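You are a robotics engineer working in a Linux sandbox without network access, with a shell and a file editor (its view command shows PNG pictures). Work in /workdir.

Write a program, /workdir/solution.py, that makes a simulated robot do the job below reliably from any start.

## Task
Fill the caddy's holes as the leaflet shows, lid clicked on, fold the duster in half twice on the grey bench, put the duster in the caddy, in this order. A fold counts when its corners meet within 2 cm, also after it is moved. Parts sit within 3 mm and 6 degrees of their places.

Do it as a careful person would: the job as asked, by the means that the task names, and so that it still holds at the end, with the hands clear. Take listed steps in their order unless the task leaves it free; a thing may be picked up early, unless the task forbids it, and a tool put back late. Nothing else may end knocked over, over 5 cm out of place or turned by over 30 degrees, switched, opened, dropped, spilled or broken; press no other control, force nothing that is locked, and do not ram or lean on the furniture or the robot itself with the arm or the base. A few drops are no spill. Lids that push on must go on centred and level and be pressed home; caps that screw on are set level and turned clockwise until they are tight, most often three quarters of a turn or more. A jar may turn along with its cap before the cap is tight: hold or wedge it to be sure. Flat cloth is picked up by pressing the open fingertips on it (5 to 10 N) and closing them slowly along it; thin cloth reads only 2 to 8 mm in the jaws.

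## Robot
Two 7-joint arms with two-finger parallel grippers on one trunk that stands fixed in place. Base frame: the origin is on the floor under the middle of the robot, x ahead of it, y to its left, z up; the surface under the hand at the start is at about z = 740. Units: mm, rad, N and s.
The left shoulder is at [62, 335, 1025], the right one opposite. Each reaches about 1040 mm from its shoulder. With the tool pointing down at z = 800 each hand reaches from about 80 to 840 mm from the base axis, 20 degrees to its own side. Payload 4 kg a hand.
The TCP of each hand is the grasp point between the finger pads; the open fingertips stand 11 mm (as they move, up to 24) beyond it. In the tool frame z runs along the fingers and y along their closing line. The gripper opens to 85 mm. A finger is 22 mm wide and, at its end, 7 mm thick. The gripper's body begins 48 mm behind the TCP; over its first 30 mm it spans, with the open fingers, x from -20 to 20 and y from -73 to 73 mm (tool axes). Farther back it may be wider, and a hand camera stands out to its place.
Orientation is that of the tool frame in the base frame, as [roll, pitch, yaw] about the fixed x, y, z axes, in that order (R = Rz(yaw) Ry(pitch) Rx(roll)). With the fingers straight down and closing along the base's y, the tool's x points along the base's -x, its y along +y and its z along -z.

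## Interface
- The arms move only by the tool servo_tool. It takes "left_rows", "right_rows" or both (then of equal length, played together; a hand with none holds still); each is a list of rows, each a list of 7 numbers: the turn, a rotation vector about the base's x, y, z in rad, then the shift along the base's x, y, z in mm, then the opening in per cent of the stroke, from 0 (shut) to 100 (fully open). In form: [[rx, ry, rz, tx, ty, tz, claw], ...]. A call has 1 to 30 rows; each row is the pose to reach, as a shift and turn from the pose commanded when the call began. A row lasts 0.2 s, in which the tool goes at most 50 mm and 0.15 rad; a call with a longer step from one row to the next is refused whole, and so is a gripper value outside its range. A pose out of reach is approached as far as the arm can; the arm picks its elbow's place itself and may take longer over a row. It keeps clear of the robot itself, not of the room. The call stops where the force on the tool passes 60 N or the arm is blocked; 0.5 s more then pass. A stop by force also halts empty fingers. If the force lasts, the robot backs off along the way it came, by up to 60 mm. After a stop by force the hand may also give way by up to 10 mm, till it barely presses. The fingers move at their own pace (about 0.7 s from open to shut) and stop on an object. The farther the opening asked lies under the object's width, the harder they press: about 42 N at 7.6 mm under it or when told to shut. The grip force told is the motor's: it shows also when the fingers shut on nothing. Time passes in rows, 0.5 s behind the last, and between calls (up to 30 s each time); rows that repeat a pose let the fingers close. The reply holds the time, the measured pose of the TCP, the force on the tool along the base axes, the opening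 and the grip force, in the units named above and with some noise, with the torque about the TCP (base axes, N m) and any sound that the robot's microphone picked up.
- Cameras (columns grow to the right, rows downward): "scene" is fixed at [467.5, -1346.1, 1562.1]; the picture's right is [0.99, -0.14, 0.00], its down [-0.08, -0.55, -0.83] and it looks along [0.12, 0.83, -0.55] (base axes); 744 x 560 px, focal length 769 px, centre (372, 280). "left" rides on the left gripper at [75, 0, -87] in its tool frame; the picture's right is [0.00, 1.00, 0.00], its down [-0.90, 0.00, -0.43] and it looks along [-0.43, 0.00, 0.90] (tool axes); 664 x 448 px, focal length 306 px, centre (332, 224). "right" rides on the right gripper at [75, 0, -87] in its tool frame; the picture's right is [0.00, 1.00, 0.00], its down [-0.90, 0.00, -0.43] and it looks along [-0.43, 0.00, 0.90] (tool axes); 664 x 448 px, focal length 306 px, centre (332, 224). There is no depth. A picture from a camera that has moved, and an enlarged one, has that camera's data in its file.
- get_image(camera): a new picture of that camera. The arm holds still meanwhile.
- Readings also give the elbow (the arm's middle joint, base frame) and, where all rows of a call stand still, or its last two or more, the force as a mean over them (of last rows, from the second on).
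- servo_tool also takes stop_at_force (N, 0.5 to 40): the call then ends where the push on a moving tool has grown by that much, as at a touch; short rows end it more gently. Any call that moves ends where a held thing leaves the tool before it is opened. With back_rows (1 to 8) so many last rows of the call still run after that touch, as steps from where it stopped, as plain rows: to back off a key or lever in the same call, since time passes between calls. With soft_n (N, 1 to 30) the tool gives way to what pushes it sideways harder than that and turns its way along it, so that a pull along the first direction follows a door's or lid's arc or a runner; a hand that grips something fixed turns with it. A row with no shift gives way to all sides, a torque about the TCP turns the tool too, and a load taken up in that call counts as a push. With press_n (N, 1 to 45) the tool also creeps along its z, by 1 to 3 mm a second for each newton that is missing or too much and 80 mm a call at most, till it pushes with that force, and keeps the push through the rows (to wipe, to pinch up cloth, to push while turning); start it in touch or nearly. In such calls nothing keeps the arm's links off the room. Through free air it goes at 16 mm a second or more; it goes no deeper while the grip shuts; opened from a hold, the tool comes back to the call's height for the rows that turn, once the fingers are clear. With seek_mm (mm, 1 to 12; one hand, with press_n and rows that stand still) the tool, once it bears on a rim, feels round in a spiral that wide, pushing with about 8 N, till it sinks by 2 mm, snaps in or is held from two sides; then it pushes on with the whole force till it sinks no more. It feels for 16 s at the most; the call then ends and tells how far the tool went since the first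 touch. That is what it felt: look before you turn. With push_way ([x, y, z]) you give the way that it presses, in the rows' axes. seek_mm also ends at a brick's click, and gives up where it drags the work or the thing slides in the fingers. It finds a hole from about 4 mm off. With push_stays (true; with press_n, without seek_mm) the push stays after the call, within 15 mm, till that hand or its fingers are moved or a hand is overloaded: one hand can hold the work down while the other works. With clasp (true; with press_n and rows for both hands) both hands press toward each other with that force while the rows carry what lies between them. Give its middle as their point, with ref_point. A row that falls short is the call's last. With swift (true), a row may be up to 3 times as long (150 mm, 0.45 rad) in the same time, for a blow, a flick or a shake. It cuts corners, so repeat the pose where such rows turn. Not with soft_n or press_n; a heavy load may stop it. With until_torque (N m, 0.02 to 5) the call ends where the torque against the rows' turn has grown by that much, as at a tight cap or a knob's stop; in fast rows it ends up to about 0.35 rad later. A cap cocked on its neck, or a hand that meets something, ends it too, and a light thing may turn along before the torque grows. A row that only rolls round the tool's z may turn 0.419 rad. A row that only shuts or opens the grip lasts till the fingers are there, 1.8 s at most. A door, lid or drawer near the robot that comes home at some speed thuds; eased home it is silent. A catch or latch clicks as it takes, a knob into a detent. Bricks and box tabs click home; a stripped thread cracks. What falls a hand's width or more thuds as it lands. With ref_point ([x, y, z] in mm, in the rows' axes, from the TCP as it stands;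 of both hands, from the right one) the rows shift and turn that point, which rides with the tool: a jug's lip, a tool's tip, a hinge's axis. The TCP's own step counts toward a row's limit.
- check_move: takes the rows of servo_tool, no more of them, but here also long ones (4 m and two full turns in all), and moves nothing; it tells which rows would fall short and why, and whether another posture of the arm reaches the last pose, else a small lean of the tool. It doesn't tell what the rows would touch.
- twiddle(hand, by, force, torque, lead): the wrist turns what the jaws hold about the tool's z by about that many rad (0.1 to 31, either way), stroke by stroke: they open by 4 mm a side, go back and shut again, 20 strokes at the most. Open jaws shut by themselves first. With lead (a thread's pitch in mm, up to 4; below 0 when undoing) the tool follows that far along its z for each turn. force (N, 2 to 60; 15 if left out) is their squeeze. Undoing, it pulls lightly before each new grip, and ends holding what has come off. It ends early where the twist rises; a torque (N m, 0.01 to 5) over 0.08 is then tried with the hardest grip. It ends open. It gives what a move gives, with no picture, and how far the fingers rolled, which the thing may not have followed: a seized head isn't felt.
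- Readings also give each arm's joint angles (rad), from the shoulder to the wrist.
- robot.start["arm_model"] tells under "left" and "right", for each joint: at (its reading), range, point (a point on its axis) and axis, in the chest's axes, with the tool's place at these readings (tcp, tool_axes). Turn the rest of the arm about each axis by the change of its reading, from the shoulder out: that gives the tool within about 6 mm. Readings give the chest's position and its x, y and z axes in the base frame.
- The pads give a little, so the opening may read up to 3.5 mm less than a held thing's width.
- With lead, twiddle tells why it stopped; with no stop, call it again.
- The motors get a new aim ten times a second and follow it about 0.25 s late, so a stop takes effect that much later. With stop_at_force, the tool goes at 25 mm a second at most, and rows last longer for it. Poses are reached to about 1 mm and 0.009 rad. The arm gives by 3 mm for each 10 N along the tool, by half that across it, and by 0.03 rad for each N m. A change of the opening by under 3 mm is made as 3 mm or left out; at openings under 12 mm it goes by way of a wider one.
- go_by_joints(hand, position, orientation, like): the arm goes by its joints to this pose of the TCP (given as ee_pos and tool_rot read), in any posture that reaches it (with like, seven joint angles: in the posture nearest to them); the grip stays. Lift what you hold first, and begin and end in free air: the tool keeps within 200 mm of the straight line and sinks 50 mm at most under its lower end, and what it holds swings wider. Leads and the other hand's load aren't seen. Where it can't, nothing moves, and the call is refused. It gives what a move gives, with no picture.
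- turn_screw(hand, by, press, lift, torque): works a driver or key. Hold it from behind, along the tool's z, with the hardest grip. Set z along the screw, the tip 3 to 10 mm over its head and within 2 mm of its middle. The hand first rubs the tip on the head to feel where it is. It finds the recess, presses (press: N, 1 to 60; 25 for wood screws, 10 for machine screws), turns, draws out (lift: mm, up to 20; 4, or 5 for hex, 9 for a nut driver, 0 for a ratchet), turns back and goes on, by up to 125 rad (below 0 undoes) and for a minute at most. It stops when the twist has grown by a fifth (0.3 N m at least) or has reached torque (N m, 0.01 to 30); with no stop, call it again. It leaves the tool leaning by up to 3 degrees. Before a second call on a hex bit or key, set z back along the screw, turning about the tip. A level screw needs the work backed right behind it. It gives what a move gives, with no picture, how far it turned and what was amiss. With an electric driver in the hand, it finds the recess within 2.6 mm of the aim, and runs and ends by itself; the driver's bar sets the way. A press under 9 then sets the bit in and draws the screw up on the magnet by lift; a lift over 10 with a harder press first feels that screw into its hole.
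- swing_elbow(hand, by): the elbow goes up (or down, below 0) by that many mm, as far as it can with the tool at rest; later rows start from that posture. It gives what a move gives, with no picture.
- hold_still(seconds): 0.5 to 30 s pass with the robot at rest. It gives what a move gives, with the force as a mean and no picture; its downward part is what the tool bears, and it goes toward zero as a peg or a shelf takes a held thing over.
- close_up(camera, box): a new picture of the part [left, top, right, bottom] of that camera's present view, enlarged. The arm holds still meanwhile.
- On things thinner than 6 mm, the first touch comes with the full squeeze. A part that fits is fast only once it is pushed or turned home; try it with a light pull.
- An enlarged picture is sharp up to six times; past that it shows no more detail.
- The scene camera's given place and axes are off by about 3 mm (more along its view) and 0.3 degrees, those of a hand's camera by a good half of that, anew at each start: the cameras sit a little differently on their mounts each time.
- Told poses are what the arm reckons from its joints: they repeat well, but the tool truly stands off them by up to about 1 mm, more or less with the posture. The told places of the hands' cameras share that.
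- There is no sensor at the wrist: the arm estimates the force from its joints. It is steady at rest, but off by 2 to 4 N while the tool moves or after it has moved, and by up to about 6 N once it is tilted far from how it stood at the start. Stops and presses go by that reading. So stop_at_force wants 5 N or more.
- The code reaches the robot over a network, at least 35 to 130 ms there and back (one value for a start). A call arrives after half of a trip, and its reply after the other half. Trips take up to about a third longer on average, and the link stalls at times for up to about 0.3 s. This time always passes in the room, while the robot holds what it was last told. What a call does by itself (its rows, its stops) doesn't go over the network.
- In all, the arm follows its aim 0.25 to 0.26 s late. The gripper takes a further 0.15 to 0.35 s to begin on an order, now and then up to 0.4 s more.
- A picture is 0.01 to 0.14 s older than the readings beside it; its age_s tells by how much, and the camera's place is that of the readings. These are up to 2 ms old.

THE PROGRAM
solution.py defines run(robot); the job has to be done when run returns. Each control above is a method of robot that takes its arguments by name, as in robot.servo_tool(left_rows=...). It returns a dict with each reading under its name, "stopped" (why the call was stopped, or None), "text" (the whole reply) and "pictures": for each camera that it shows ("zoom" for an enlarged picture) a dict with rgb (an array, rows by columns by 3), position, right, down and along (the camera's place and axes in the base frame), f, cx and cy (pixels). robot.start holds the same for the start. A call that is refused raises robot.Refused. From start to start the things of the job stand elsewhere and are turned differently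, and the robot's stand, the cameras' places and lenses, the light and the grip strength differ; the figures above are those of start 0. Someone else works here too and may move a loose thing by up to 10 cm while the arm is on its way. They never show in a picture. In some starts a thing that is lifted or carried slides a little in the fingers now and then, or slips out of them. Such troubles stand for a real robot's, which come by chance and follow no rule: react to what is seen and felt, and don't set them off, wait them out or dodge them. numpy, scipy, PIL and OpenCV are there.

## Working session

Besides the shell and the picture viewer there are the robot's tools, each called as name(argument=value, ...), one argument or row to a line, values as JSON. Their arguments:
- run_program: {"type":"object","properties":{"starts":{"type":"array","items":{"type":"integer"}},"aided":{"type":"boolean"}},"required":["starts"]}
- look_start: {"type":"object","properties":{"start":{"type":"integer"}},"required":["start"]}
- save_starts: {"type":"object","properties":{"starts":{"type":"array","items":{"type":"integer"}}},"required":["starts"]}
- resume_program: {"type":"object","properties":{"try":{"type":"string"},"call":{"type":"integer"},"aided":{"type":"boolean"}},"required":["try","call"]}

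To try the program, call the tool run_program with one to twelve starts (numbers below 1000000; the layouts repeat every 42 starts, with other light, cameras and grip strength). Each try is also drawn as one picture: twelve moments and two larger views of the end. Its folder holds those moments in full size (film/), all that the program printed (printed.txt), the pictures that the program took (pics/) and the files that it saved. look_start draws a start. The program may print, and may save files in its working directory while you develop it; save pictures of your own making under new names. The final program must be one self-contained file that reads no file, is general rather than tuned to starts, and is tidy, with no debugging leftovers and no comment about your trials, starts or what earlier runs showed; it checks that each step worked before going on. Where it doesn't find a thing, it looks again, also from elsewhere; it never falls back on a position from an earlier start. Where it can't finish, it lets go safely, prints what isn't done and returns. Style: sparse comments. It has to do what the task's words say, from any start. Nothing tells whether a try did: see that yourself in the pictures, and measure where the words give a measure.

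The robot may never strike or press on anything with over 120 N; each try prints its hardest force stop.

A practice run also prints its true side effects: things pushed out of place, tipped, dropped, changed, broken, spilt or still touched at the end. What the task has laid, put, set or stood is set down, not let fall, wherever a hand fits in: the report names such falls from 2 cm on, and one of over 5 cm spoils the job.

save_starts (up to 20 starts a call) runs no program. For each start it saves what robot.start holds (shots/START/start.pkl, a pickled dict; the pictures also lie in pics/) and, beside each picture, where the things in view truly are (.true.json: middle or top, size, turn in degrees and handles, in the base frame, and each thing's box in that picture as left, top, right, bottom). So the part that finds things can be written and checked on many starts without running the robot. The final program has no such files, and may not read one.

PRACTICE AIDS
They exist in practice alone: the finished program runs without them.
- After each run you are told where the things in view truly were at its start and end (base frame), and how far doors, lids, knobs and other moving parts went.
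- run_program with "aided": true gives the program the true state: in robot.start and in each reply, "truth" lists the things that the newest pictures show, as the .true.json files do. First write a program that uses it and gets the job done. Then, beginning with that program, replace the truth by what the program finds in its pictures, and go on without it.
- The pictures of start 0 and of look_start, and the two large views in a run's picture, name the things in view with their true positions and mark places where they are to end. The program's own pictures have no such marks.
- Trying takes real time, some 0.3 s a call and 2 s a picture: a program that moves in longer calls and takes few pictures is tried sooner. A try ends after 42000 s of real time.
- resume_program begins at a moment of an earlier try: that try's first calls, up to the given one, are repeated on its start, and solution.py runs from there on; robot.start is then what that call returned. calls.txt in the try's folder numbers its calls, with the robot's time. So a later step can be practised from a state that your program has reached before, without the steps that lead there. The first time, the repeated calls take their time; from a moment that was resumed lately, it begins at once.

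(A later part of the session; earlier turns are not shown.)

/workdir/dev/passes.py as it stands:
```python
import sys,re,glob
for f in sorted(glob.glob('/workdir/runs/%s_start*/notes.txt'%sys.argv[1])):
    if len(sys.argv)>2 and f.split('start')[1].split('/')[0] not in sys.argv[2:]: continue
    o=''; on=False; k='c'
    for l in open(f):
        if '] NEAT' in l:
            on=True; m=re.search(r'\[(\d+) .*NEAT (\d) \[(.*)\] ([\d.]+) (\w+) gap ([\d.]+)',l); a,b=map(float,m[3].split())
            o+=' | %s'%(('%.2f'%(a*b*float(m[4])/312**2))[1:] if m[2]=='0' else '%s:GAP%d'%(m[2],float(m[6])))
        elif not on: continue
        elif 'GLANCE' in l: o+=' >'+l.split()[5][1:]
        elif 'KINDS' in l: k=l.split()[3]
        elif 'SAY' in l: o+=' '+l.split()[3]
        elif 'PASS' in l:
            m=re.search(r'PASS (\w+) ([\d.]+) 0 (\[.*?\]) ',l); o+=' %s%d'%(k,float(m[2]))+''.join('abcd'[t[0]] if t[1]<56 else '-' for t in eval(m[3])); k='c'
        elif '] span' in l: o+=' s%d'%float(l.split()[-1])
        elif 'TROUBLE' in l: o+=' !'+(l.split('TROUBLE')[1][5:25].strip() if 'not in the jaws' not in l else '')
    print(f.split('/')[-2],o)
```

run_program(
  starts=[25,26,31,32,33,34,36,100,101,104,105,3],
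  aided=true,
)

```text
start 25: the program ran to its end; ended at 744 s after 368 calls; force stops 0; side effects: none; picture: runs/096_start25/film.png
truly, at the start (base frame, mm): wooden caddy middle [655.0, -485.0, 757.0], turned 136.0 degrees; blue polish can middle [566.0, -110.0, 761.0], turned 46.0 degrees; white lime stick middle [713.0, -191.0, 768.0], turned 63.0 degrees; red rouge bar middle [514.0, 14.0, 771.0], turned 76.0 degrees; dabbing brush middle [473.0, -47.0, 781.0], turned -176.0 degrees; can lid middle [588.0, 99.0, 745.0], turned -58.0 degrees; duster middle [746.0, 137.0, 759.0], its own corners [[777.0, 211.0, 741.0], [755.0, 137.0, 741.0], [721.0, -10.0, 741.0], [651.0, 141.0, 743.0]], 26% lying open; grey bench top [775.0, -180.0, 740.0], turned -90.0 degrees; caddy top [626.0, -515.0, 746.0], turned 136.0 degrees
truly, at the end (base frame, mm): wooden caddy middle [655.0, -485.0, 757.0], turned 136.0 degrees; blue polish can middle [787.0, -456.0, 767.0], turned 12.0 degrees; white lime stick middle [829.0, -275.0, 753.0], turned 24.0 degrees; red rouge bar middle [514.0, 14.0, 771.0], turned 76.0 degrees; dabbing brush middle [473.0, -47.0, 781.0], turned -176.0 degrees; can lid middle [787.0, -456.0, 786.0], turned -148.0 degrees; duster middle [746.0, 137.0, 759.0], its own corners [[777.0, 211.0, 741.0], [755.0, 137.0, 741.0], [721.0, -10.0, 741.0], [651.0, 141.0, 743.0]], 26% lying open; grey bench top [775.0, -180.0, 740.0], turned -90.0 degrees; caddy top [626.0, -515.0, 746.0], turned 136.0 degrees
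Stopping: the stick was not found.
Not done: the stick is not in its place.
Not done: the bar is not in its place.
Not done: the brush is not in its place.
Not done: the duster does not lie folded twice in the caddy.

start 26: the program ran to its end; ended at 731 s after 350 calls; force stops 0; side effects: none; picture: runs/096_start26/film.png
truly, at the start (base frame, mm): wooden caddy middle [656.0, -497.0, 757.0], turned -2.0 degrees; blue polish can middle [482.0, 422.0, 761.0], turned -179.0 degrees; white lime stick middle [414.0, 66.0, 768.0], turned 133.0 degrees; red rouge bar middle [525.0, 193.0, 771.0], turned -103.0 degrees; dabbing brush middle [629.0, -212.0, 781.0], turned -138.0 degrees; can lid middle [573.0, -86.0, 745.0], turned 132.0 degrees; duster middle [642.0, 245.0, 762.0], its own corners [[668.0, 331.0, 741.0], [650.0, 245.0, 741.0], [655.0, 102.0, 741.0], [587.0, 260.0, 768.0]], 24% lying open; grey bench top [725.0, -130.0, 740.0], turned -90.0 degrees; caddy top [658.0, -455.0, 746.0], turned -2.0 degrees; leaflet middle [858.0, -71.0, 873.0], turned -72.0 degrees
truly, at the end (base frame, mm): wooden caddy middle [656.0, -497.0, 757.0], turned -2.0 degrees; blue polish can middle [579.0, -608.0, 767.0], turned 43.0 degrees; white lime stick middle [645.0, -610.0, 774.0], turned 85.0 degrees; red rouge bar middle [696.0, -612.0, 777.0], turned -92.0 degrees; dabbing brush middle [743.0, -613.0, 788.0], turned 174.0 degrees; can lid middle [579.0, -608.0, 786.0], turned 100.0 degrees; duster middle [687.0, -37.0, 753.0], its own corners [[709.0, 157.0, 744.0], [703.0, -91.0, 742.0], [652.0, -111.0, 746.0], [652.0, -105.0, 746.0]], 22% lying open; grey bench top [725.0, -130.0, 740.0], turned -90.0 degrees; caddy top [658.0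, -455.0, 746.0], turned -2.0 degrees
filled | 0:0.22 C 0.29 0.30 L 0.29 0.45 0.31 0.28 L 0.23 0:0.24 C 0.20 L 0.22 0.26 L 0.27 0.21 L 0.21 0.21 0:0.20

start 31: the program ran to its end; ended at 737 s after 354 calls; force stops 0; side effects: none; picture: runs/096_start31/film.png
truly, at the start (base frame, mm): wooden caddy middle [543.0, -253.0, 757.0], turned 149.0 degrees; blue polish can middle [403.0, 465.0, 761.0], turned 119.0 degrees; white lime stick middle [424.0, -7.0, 768.0], turned -137.0 degrees; red rouge bar middle [343.0, 193.0, 771.0], turned 42.0 degrees; dabbing brush middle [384.0, 259.0, 781.0], turned 177.0 degrees; can lid middle [344.0, 324.0, 745.0], turned -123.0 degrees; duster middle [596.0, 313.0, 756.0], its own corners [[651.0, 397.0, 741.0], [606.0, 327.0, 741.0], [526.0, 171.0, 741.0], [570.0, 310.0, 788.0]], 26% lying open; grey bench top [625.0, -30.0, 740.0], turned -90.0 degrees; caddy top [522.0, -289.0, 746.0], turned 149.0 degrees
truly, at the end (base frame, mm): wooden caddy middle [543.0, -253.0, 757.0], turned 149.0 degrees; blue polish can middle [665.0, -193.0, 767.0], turned 57.0 degrees; white lime stick middle [609.0, -160.0, 774.0], turned 146.0 degrees; red rouge bar middle [564.0, -133.0, 777.0], turned -31.0 degrees; dabbing brush middle [524.0, -109.0, 787.0], turned 163.0 degrees; can lid middle [665.0, -193.0, 786.0], turned 116.0 degrees; duster middle [529.0, 108.0, 748.0], its own corners [[596.0, -15.0, 752.0], [555.0, 201.0, 750.0], [404.0, 255.0, 744.0], [508.0, 59.0, 746.0]], 51% lying open; grey bench top [625.0, -30.0, 740.0], turned -90.0 degrees; caddy top [522.0, -289.0, 746.0], turned 149.0 degrees
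filled | 0:0.22 C 0.32 0.24 L 0.29 0.36 0.29 0.31 0.20 0:0.20 C L 0.29 0.26 L 0.28 0.44 0.46 0:0.50

start 32: the program ran to its end; ended at 758 s after 348 calls; force stops 0; side effects: none; picture: runs/096_start32/film.png
truly, at the start (base frame, mm): wooden caddy middle [521.0, -392.0, 757.0], turned 5.0 degrees; blue polish can middle [595.0, -2.0, 761.0], turned 131.0 degrees; white lime stick middle [425.0, 355.0, 768.0], turned 145.0 degrees; red rouge bar middle [426.0, 190.0, 771.0], turned 83.0 degrees; dabbing brush middle [549.0, -153.0, 781.0], turned 98.0 degrees; can lid middle [429.0, 60.0, 745.0], turned -52.0 degrees; duster middle [551.0, 322.0, 762.0], its own corners [[562.0, 423.0, 741.0], [566.0, 324.0, 741.0], [524.0, 172.0, 741.0], [608.0, 315.0, 741.0]], 21% lying open; grey bench top [625.0, -30.0, 740.0], turned -90.0 degrees; caddy top [517.0, -351.0, 746.0], turned 5.0 degrees; leaflet middle [846.0, -138.0, 873.0], turned -84.0 degrees
truly, at the end (base frame, mm): wooden caddy middle [524.0, -390.0, 757.0], turned 4.0 degrees; blue polish can middle [459.0, -508.0, 767.0], turned 80.0 degrees; white lime stick middle [525.0, -503.0, 774.0], turned 99.0 degrees; red rouge bar middle [576.0, -499.0, 777.0], turned 4.0 degrees; dabbing brush middle [623.0, -496.0, 787.0], turned 86.0 degrees; can lid middle [459.0, -508.0, 786.0], turned -95.0 degrees; duster middle [551.0, 10.0, 749.0], its own corners [[537.0, 131.0, 741.0], [419.0, 95.0, 741.0], [489.0, 53.0, 746.0], [583.0, -131.0, 744.0]], 33% lying open; grey bench top [625.0, -30.0, 740.0], turned -90.0 degrees; caddy top [521.0, -348.0, 746.0], turned 4.0 degrees
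filled | 0:0.19 C 0.41 0.53 L 0.38 0.45 0.32 L 0.28 0.31 0:0.33 C 0:0.29 C 0.20 L 0.20 0.19 L 0.31 0.31 L 0.31 0.31 0:0.32

start 33: the program ran to its end; ended at 774 s after 383 calls; force stops 0; side effects: none; picture: runs/096_start33/film.png
truly, at the start (base frame, mm): wooden caddy middle [681.0, -348.0, 757.0], turned 53.0 degrees; blue polish can middle [727.0, 16.0, 761.0], turned -17.0 degrees; white lime stick middle [579.0, 333.0, 768.0], turned 76.0 degrees; red rouge bar middle [582.0, 438.0, 771.0], turned -30.0 degrees; dabbing brush middle [749.0, -136.0, 781.0], turned -166.0 degrees; can lid middle [528.0, 145.0, 745.0], turned -60.0 degrees; duster middle [735.0, 197.0, 760.0], its own corners [[776.0, 290.0, 741.0], [751.0, 196.0, 741.0], [661.0, 64.0, 741.0], [723.0, 159.0, 767.0]], 23% lying open; grey bench top [825.0, -30.0, 740.0], turned -90.0 degrees; caddy top [647.0, -323.0, 746.0], turned 53.0 degrees
truly, at the end (base frame, mm): wooden caddy middle [680.0, -348.0, 757.0], turned 53.0 degrees; blue polish can middle [727.0, -475.0, 767.0], turned -70.0 degrees; white lime stick middle [766.0, -423.0, 774.0], turned 132.0 degrees; red rouge bar middle [796.0, -382.0, 777.0], turned 53.0 degrees; dabbing brush middle [825.0, -345.0, 787.0], turned -143.0 degrees; can lid middle [727.0, -475.0, 786.0], turned -97.0 degrees; duster middle [665.0, -311.0, 749.0], its own corners [[763.0, -314.0, 752.0], [751.0, -307.0, 756.0], [761.0, -309.0, 748.0], [762.0, -311.0, 750.0]], 27% lying open; grey bench top [825.0, -30.0, 740.0], turned -90.0 degrees; caddy top [647.0, -323.0, 746.0], turned 53.0 degrees
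filled | 0:0.20 C 0.37 0.35 L 0.41 0.78 0:0.78 1:9 (7) (2) 2:13 (14) 3:14 (16)

start 34: the program ran to its end; ended at 833 s after 415 calls; force stops 0; side effects: none; picture: runs/096_start34/film.png
truly, at the start (base frame, mm): wooden caddy middle [551.0, -511.0, 757.0], turned -141.0 degrees; blue polish can middle [458.0, 25.0, 761.0], turned 166.0 degrees; white lime stick middle [528.0, -170.0, 768.0], turned -1.0 degrees; red rouge bar middle [423.0, 269.0, 771.0], turned -25.0 degrees; dabbing brush middle [503.0, 187.0, 781.0], turned 9.0 degrees; can lid middle [606.0, -126.0, 745.0], turned -18.0 degrees; duster middle [653.0, 225.0, 759.0], its own corners [[682.0, 316.0, 741.0], [656.0, 240.0, 741.0], [590.0, 85.0, 741.0], [691.0, 213.0, 749.0]], 22% lying open; grey bench top [675.0, -130.0, 740.0], turned -90.0 degrees; caddy top [577.0, -544.0, 746.0], turned -141.0 degrees; leaflet middle [806.0, -61.0, 873.0], turned -78.0 degrees
truly, at the end (base frame, mm): wooden caddy middle [551.0, -511.0, 757.0], turned -141.0 degrees; blue polish can middle [537.0, -377.0, 767.0], turned 115.0 degrees; white lime stick middle [486.0, -419.0, 774.0], turned 23.0 degrees; red rouge bar middle [447.0, -451.0, 777.0], turned -50.0 degrees; dabbing brush middle [410.0, -481.0, 787.0], turned 3.0 degrees; can lid middle [537.0, -377.0, 786.0], turned 6.0 degrees; duster middle [513.0, -120.0, 751.0], its own corners [[418.0, -131.0, 744.0], [606.0, -115.0, 741.0], [598.0, -191.0, 741.0], [492.0, -117.0, 743.0]], 39% lying open; grey bench top [675.0, -130.0, 740.0], turned -90.0 degrees; caddy top [578.0, -544.0, 746.0], turned -141.0 degrees
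filled | 0:0.20 C 0.39 0.53 0.46 0.32 0.21 L 0.28 0:0.31 C 0.23 0.28 0.47 0:0.48 C 0.57 0.56 0.38 0.68 0.24 0:0.36

start 36: the program ran to its end; ended at 932 s after 456 calls; force stops 0; side effects: none; picture: runs/096_start36/film.png
truly, at the start (base frame, mm): wooden caddy middle [602.0, 183.0, 757.0], turned 97.0 degrees; blue polish can middle [483.0, 890.0, 761.0], turned 72.0 degrees; white lime stick middle [364.0, 531.0, 768.0], turned 57.0 degrees; red rouge bar middle [418.0, 550.0, 771.0], turned 159.0 degrees; dabbing brush middle [444.0, 453.0, 781.0], turned 71.0 degrees; can lid middle [380.0, 361.0, 745.0], turned -123.0 degrees; duster middle [615.0, 596.0, 761.0], its own corners [[632.0, 700.0, 741.0], [619.0, 618.0, 740.0], [566.0, 457.0, 741.0], [653.0, 569.0, 744.0]], 20% lying open; grey bench top [675.0, 320.0, 740.0], turned -90.0 degrees; caddy top [560.0, 178.0, 746.0], turned 97.0 degrees
truly, at the end (base frame, mm): wooden caddy middle [602.0, 183.0, 757.0], turned 97.0 degrees; blue polish can middle [723.0, 122.0, 767.0], turned -13.0 degrees; white lime stick middle [715.0, 187.0, 774.0], turned -52.0 degrees; red rouge bar middle [710.0, 239.0, 777.0], turned 6.0 degrees; dabbing brush middle [704.0, 285.0, 787.0], turned -27.0 degrees; can lid middle [723.0, 122.0, 786.0], turned -11.0 degrees; duster middle [572.0, 173.0, 749.0], its own corners [[652.0, 121.0, 747.0], [641.0, 107.0, 749.0], [655.0, 111.0, 748.0], [652.0, 114.0, 747.0]], 27% lying open; grey bench top [675.0, 320.0, 740.0], turned -90.0 degrees; caddy top [560.0, 178.0, 746.0], turned 97.0 degrees; brass pill box middle [485.0, -740.0, 751.0], turned -90.0 degrees; brown mailer left inner wall middle [473.0, -833.0, 741.0], turned to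 0.0 degrees (shut 90.0, open 0.0)
truly, parts that move: brown mailer left inner wall turns from 90 (shut) to 0 (open) degrees: 0 at the start, 0 to 0 on the way, 0 at the end; brown mailer left wall top turns from 90 (shut) to 0 (open) degrees: 0 at the start, 0 to 0 on the way, 0 at the end; brown mailer left front ear turns from 90 (shut) to 0 (open) degrees: -0 at the start, -0 to -0 on the way, -0 at the end; brown mailer left outer wall turns from 90 (shut) to 0 (open) degrees: -0 at the start, -0 to -0 on the way, -0 at the end
filled | 0:0.17 L 0.38 0.31 0:0.29 C 0.23 L 0.37 0.42 0.49 0.52 0:0.54 H 0.42 L 0.56 0.53 0.74 0:0.74 1:9 (2) (2) 2:16 (12) 3:17 (17)

start 100: the program ran to its end; ended at 624 s after 312 calls; force stops 0; side effects: none; picture: runs/096_start100/film.png
truly, at the start (base frame, mm): wooden caddy middle [566.0, -431.0, 757.0], turned 87.0 degrees; blue polish can middle [686.0, -219.0, 761.0], turned -88.0 degrees; white lime stick middle [539.0, -215.0, 768.0], turned -133.0 degrees; red rouge bar middle [455.0, 84.0, 771.0], turned -31.0 degrees; dabbing brush middle [474.0, -45.0, 781.0], turned -177.0 degrees; can lid middle [477.0, 266.0, 745.0], turned 28.0 degrees; duster middle [556.0, 157.0, 759.0], its own corners [[597.0, 254.0, 749.0], [560.0, 171.0, 741.0], [486.0, 25.0, 741.0], [577.0, 106.0, 742.0]], 22% lying open; grey bench top [675.0, -130.0, 740.0], turned -90.0 degrees; caddy top [524.0, -429.0, 746.0], turned 87.0 degrees
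truly, at the end (base frame, mm): wooden caddy middle [567.0, -432.0, 757.0], turned 87.0 degrees; blue polish can middle [675.0, -511.0, 767.0], turned -120.0 degrees; white lime stick middle [679.0, -446.0, 774.0], turned 119.0 degrees; red rouge bar middle [682.0, -394.0, 777.0], turned -93.0 degrees; dabbing brush middle [685.0, -348.0, 787.0], turned -120.0 degrees; can lid middle [675.0, -511.0, 786.0], turned -94.0 degrees; duster middle [537.0, -426.0, 748.0], its own corners [[607.0, -358.0, 747.0], [602.0, -360.0, 755.0], [604.0, -350.0, 748.0], [604.0, -353.0, 747.0]], 28% lying open; grey bench top [675.0, -130.0, 740.0], turned -90.0 degrees; caddy top [525.0, -429.0, 746.0], turned 87.0 degrees
filled | 0:0.19 C 0.27 L 0.27 0.49 0.68 0:0.75 1:7 (8) (2) 2:12 (14) 3:12 (14)

start 101: the program ran to its end; ended at 636 s after 343 calls; force stops 0; side effects: none; picture: runs/096_start101/film.png
truly, at the start (base frame, mm): wooden caddy middle [595.0, -285.0, 757.0], turned 177.0 degrees; blue polish can middle [519.0, 440.0, 761.0], turned -55.0 degrees; white lime stick middle [376.0, 152.0, 768.0], turned 30.0 degrees; red rouge bar middle [368.0, 205.0, 771.0], turned -139.0 degrees; dabbing brush middle [515.0, 1.0, 781.0], turned -146.0 degrees; can lid middle [448.0, 311.0, 745.0], turned -87.0 degrees; duster middle [644.0, 241.0, 759.0], its own corners [[700.0, 327.0, 741.0], [651.0, 257.0, 741.0], [561.0, 106.0, 741.0], [703.0, 194.0, 741.0]], 23% lying open; grey bench top [675.0, -30.0, 740.0], turned -90.0 degrees; caddy top [592.0, -327.0, 746.0], turned 177.0 degrees
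truly, at the end (base frame, mm): wooden caddy middle [594.0, -284.0, 757.0], turned 176.0 degrees; blue polish can middle [675.0, -177.0, 767.0], turned -145.0 degrees; white lime stick middle [738.0, 33.0, 753.0], turned 38.0 degrees; red rouge bar middle [368.0, 205.0, 771.0], turned -139.0 degrees; dabbing brush middle [515.0, 1.0, 781.0], turned -146.0 degrees; can lid middle [675.0, -177.0, 786.0], turned -150.0 degrees; duster middle [644.0, 241.0, 759.0], its own corners [[700.0, 327.0, 741.0], [651.0, 257.0, 741.0], [561.0, 106.0, 741.0], [703.0, 194.0, 741.0]], 23% lying open; grey bench top [675.0, -30.0, 740.0], turned -90.0 degrees
Stopping: the stick was not found.
Not done: the stick is not in its place.
Not done: the bar is not in its place.
Not done: the brush is not in its place.
Not done: the duster does not lie folded twice in the caddy.

start 104: the program ran to its end; ended at 856 s after 421 calls; force stops 0; side effects: none; picture: runs/096_start104/film.png
truly, at the start (base frame, mm): wooden caddy middle [638.0, -247.0, 757.0], turned -13.0 degrees; blue polish can middle [571.0, 301.0, 761.0], turned 152.0 degrees; white lime stick middle [444.0, -249.0, 768.0], turned -126.0 degrees; red rouge bar middle [466.0, -28.0, 771.0], turned 93.0 degrees; dabbing brush middle [399.0, 73.0, 781.0], turned 84.0 degrees; can lid middle [470.0, 69.0, 745.0], turned 23.0 degrees; duster middle [672.0, 145.0, 761.0], its own corners [[709.0, 241.0, 741.0], [679.0, 153.0, 741.0], [629.0, -1.0, 741.0], [728.0, 90.0, 741.0]], 22% lying open; grey bench top [725.0, -130.0, 740.0], turned -90.0 degrees; caddy top [648.0, -207.0, 746.0], turned -13.0 degrees
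truly, at the end (base frame, mm): wooden caddy middle [637.0, -246.0, 757.0], turned -14.0 degrees; blue polish can middle [539.0, -339.0, 767.0], turned 50.0 degrees; white lime stick middle [603.0, -355.0, 774.0], turned -154.0 degrees; red rouge bar middle [652.0, -367.0, 777.0], turned 76.0 degrees; dabbing brush middle [697.0, -377.0, 787.0], turned 26.0 degrees; can lid middle [539.0, -339.0, 786.0], turned -36.0 degrees; duster middle [586.0, 174.0, 760.0], its own corners [[620.0, 280.0, 741.0], [668.0, 239.0, 747.0], [545.0, 190.0, 741.0], [600.0, 111.0, 741.0]], 27% lying open; grey bench top [725.0, -130.0, 740.0], turned -90.0 degrees; caddy top [647.0, -206.0, 746.0], turned -14.0 degrees
filled | 0:0.19 C 0.25 L 0.29 0.53 0:0.52 H 0:0.47 H 0.42 0.50 0.61 0.54 0.34 0:0.34 C 0.35 0.26 L 0.31 0.50 0.35 0.26 0:0.23

start 105: the program ran to its end; ended at 578 s after 303 calls; force stops 0; side effects: none; picture: runs/096_start105/film.png
truly, at the start (base frame, mm): wooden caddy middle [560.0, -427.0, 757.0], turned -147.0 degrees; blue polish can middle [440.0, 120.0, 761.0], turned -165.0 degrees; white lime stick middle [455.0, -145.0, 768.0], turned 70.0 degrees; red rouge bar middle [416.0, -15.0, 771.0], turned 55.0 degrees; dabbing brush middle [384.0, -122.0, 781.0], turned -94.0 degrees; can lid middle [436.0, 245.0, 745.0], turned -158.0 degrees; duster middle [651.0, 142.0, 760.0], its own corners [[682.0, 243.0, 741.0], [663.0, 145.0, 741.0], [612.0, 3.0, 741.0], [648.0, 116.0, 756.0]], 19% lying open; grey bench top [675.0, -180.0, 740.0], turned -90.0 degrees; caddy top [583.0, -462.0, 746.0], turned -147.0 degrees; leaflet middle [883.0, -241.0, 873.0], turned -98.0 degrees
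truly, at the end (base frame, mm): wooden caddy middle [560.0, -427.0, 757.0], turned -147.0 degrees; blue polish can middle [561.0, -292.0, 767.0], turned 139.0 degrees; white lime stick middle [506.0, -328.0, 774.0], turned 73.0 degrees; red rouge bar middle [462.0, -356.0, 777.0], turned 33.0 degrees; dabbing brush middle [423.0, -382.0, 788.0], turned -91.0 degrees; can lid middle [561.0, -292.0, 786.0], turned 176.0 degrees; duster middle [590.0, -456.0, 748.0], its own corners [[606.0, -354.0, 747.0], [608.0, -355.0, 747.0], [600.0, -358.0, 750.0], [596.0, -356.0, 748.0]], 28% lying open; grey bench top [675.0, -180.0, 740.0], turned -90.0 degrees; caddy top [583.0, -462.0, 746.0], turned -147.0 degrees
filled | 0:0.17 C 0.65 0.47 0.72 0:0.74 1:19 (3) (16) 2:14 (16) 3:12 (11)

start 3: the program ran to its end; ended at 1068 s after 543 calls; force stops 0; side effects: none; picture: runs/096_start3/film.png
truly, at the start (base frame, mm): wooden caddy middle [450.0, -322.0, 757.0], turned -63.0 degrees; blue polish can middle [492.0, 36.0, 761.0], turned -165.0 degrees; white lime stick middle [416.0, 9.0, 768.0], turned -13.0 degrees; red rouge bar middle [379.0, 295.0, 771.0], turned -24.0 degrees; dabbing brush middle [316.0, 66.0, 781.0], turned -57.0 degrees; can lid middle [271.0, 341.0, 745.0], turned -16.0 degrees; duster middle [559.0, 255.0, 759.0], its own corners [[562.0, 352.0, 741.0], [559.0, 275.0, 740.0], [546.0, 114.0, 741.0], [571.0, 152.0, 770.0]], 18% lying open; grey bench top [575.0, -80.0, 740.0], turned -90.0 degrees; caddy top [488.0, -303.0, 746.0], turned -63.0 degrees; leaflet middle [801.0, 1.0, 873.0], turned -90.0 degrees
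truly, at the end (base frame, mm): wooden caddy middle [450.0, -322.0, 757.0], turned -63.0 degrees; blue polish can middle [316.0, -308.0, 767.0], turned 133.0 degrees; white lime stick middle [346.0, -365.0, 774.0], turned -120.0 degrees; red rouge bar middle [369.0, -411.0, 777.0], turned -153.0 degrees; dabbing brush middle [390.0, -453.0, 787.0], turned 30.0 degrees; can lid middle [316.0, -308.0, 786.0], turned 86.0 degrees; duster middle [496.0, 14.0, 744.0], its own corners [[514.0, 160.0, 750.0], [562.0, -101.0, 741.0], [384.0, -147.0, 747.0], [353.0, 159.0, 741.0]], 71% lying open; grey bench top [575.0, -80.0, 740.0], turned -90.0 degrees; caddy top [488.0, -303.0, 746.0], turned -63.0 degrees
filled | 0:0.17 C 0.17 L 0.21 0.48 0.63 0:0.69 0:0.72 0:0.73 0:0.73 C 0.81 0:0.81 N 0:0.81 N 0:0.80 C 0.82 0:0.86 0:0.35 C 0.51 0.35 0.71 0:0.70
```

```bash
cd /workdir && python3 dev/passes.py 096 | cut -c1-520
```

```text
096_start100  | .19 C10ac s220 >.27 L >.27 c3- s302 >.49 c0b s217 >.68 | .75 | 1:GAP7 | 2:GAP12 | 3:GAP12
096_start101 
096_start104  | .19 C10ac s191 >.25 L >.29 c1b s230 >.53 c1b !right hand did not r | .51 H4bd ! | .47 H7da s164 >.42 c1b s186 >.50 c1d s331 >.61 c0c s214 >.54 c1a s226 >.34 c2d !right hand did not r | .34 C10ca s198 >.35 c2b s126 >.26 L >.31 c3- s196 >.50 c0c s224 >.35 c0a >.26 c2c !right hand did not r | .23
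096_start105  | .17 C9ca s237 >.65 c0b s254 >.47 c1c s204 >.72 | .74 | 1:GAP19 | 2:GAP14 | 3:GAP12
096_start25 
096_start26  | .21 C11ca s244 >.29 c0d s218 >.30 L >.29 c1c s193 >.45 c2a s302 >.31 c2b s196 >.28 L >.23 | .24 C7ab s195 >.20 L >.22 c2a s167 >.26 L >.27 c2b s186 >.21 L >.21 c3a s200 >.21 | .20
096_start3  | .17 C10ad s194 >.17 L >.21 c2b s253 >.48 c1b s182 >.63 | .69 !duster's edge did no | .72 !duster's edge did no | .72 !hands did not reach | .73 C1dc s251 >.81 | .80 N | .81 N | .80 C3ab s243 >.82 | .87 !arms have no room to | .35 C5bd s238 >.51 c0b s263 >.35 c1a s201 >.71 | .70
096_start31  | .22 C9ac s238 >.32 c1d s182 >.24 L >.29 c2c s216 >.36 c3a s305 >.29 c3d s196 >.31 c3c s143 >.20 | .20 C3a L >.29 c2c s228 >.26 L >.28 c2a s247 >.44 c1b s158 >.46 c1c !right hand did not r | .50
096_start32  | .19 C9ac s225 >.41 c0b s229 >.53 L >.38 c2d s276 >.45 c2a s208 >.32 L >.28 c2d s201 >.31 | .33 C5cd ! | .29 C11ad s161 >.20 L >.20 c1d s175 >.19 L >.31 c2a s167 >.31 L >.31 c2d s193 >.31 | .32
096_start33  | .20 C10ac s217 >.37 c1b s207 >.35 L >.41 c1c s193 >.78 | .79 | 1:GAP9 | 2:GAP13 | 3:GAP14
096_start34  | .20 C10ac s233 >.39 c0b s233 >.53 c2a s180 >.46 c0- s202 >.32 c3d s127 >.21 L >.28 c2c !left hand did not re | .31 C8cb s212 >.23 c1b s290 >.28 c2d s163 >.47 c1c !right hand did not r | .48 C6dc s178 >.57 c0b s196 >.56 c1d s268 >.38 c1c s176 >.68 c0b >.24 c3d !arms have no room to | .36
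096_start36  | .17 c4c L >.38 c1a s210 >.31 c2b !left hand did not re | .29 C9cb s187 >.23 L >.37 c1d s272 >.42 c3a s211 >.49 c1a s240 >.52 c1d !right hand did not r | .54 H4db s168 >.42 L >.56 c2b s334 >.53 c0a s198 >.74 | .74 | 1:GAP9 | 2:GAP16 | 3:GAP17
```

```bash
cd /workdir && ls && ls runs 2>/dev/null | tail -30; wc -l src/*.py
```

```text
dev
keep
pics
runs
shots
solution.py
src
start0
tmp
094_start26
094_start31
094_start32
094_start33
094_start34
094_start36
095_start100
095_start101
095_start104
095_start105
095_start25
095_start26
095_start3
095_start31
095_start32
095_start33
095_start34
095_start36
096_start100
096_start101
096_start104
096_start105
096_start25
096_start26
096_start3
096_start31
096_start32
096_start33
096_start34
096_start36
   314 src/a_motion.py
   388 src/b_vision.py
   386 src/c_world.py
   487 src/d_parts.py
   136 src/e_outline.py
   264 src/f_cloth.py
   273 src/g_brink.py
   439 src/h_duster.py
    32 src/i_run.py
  2719 total
```

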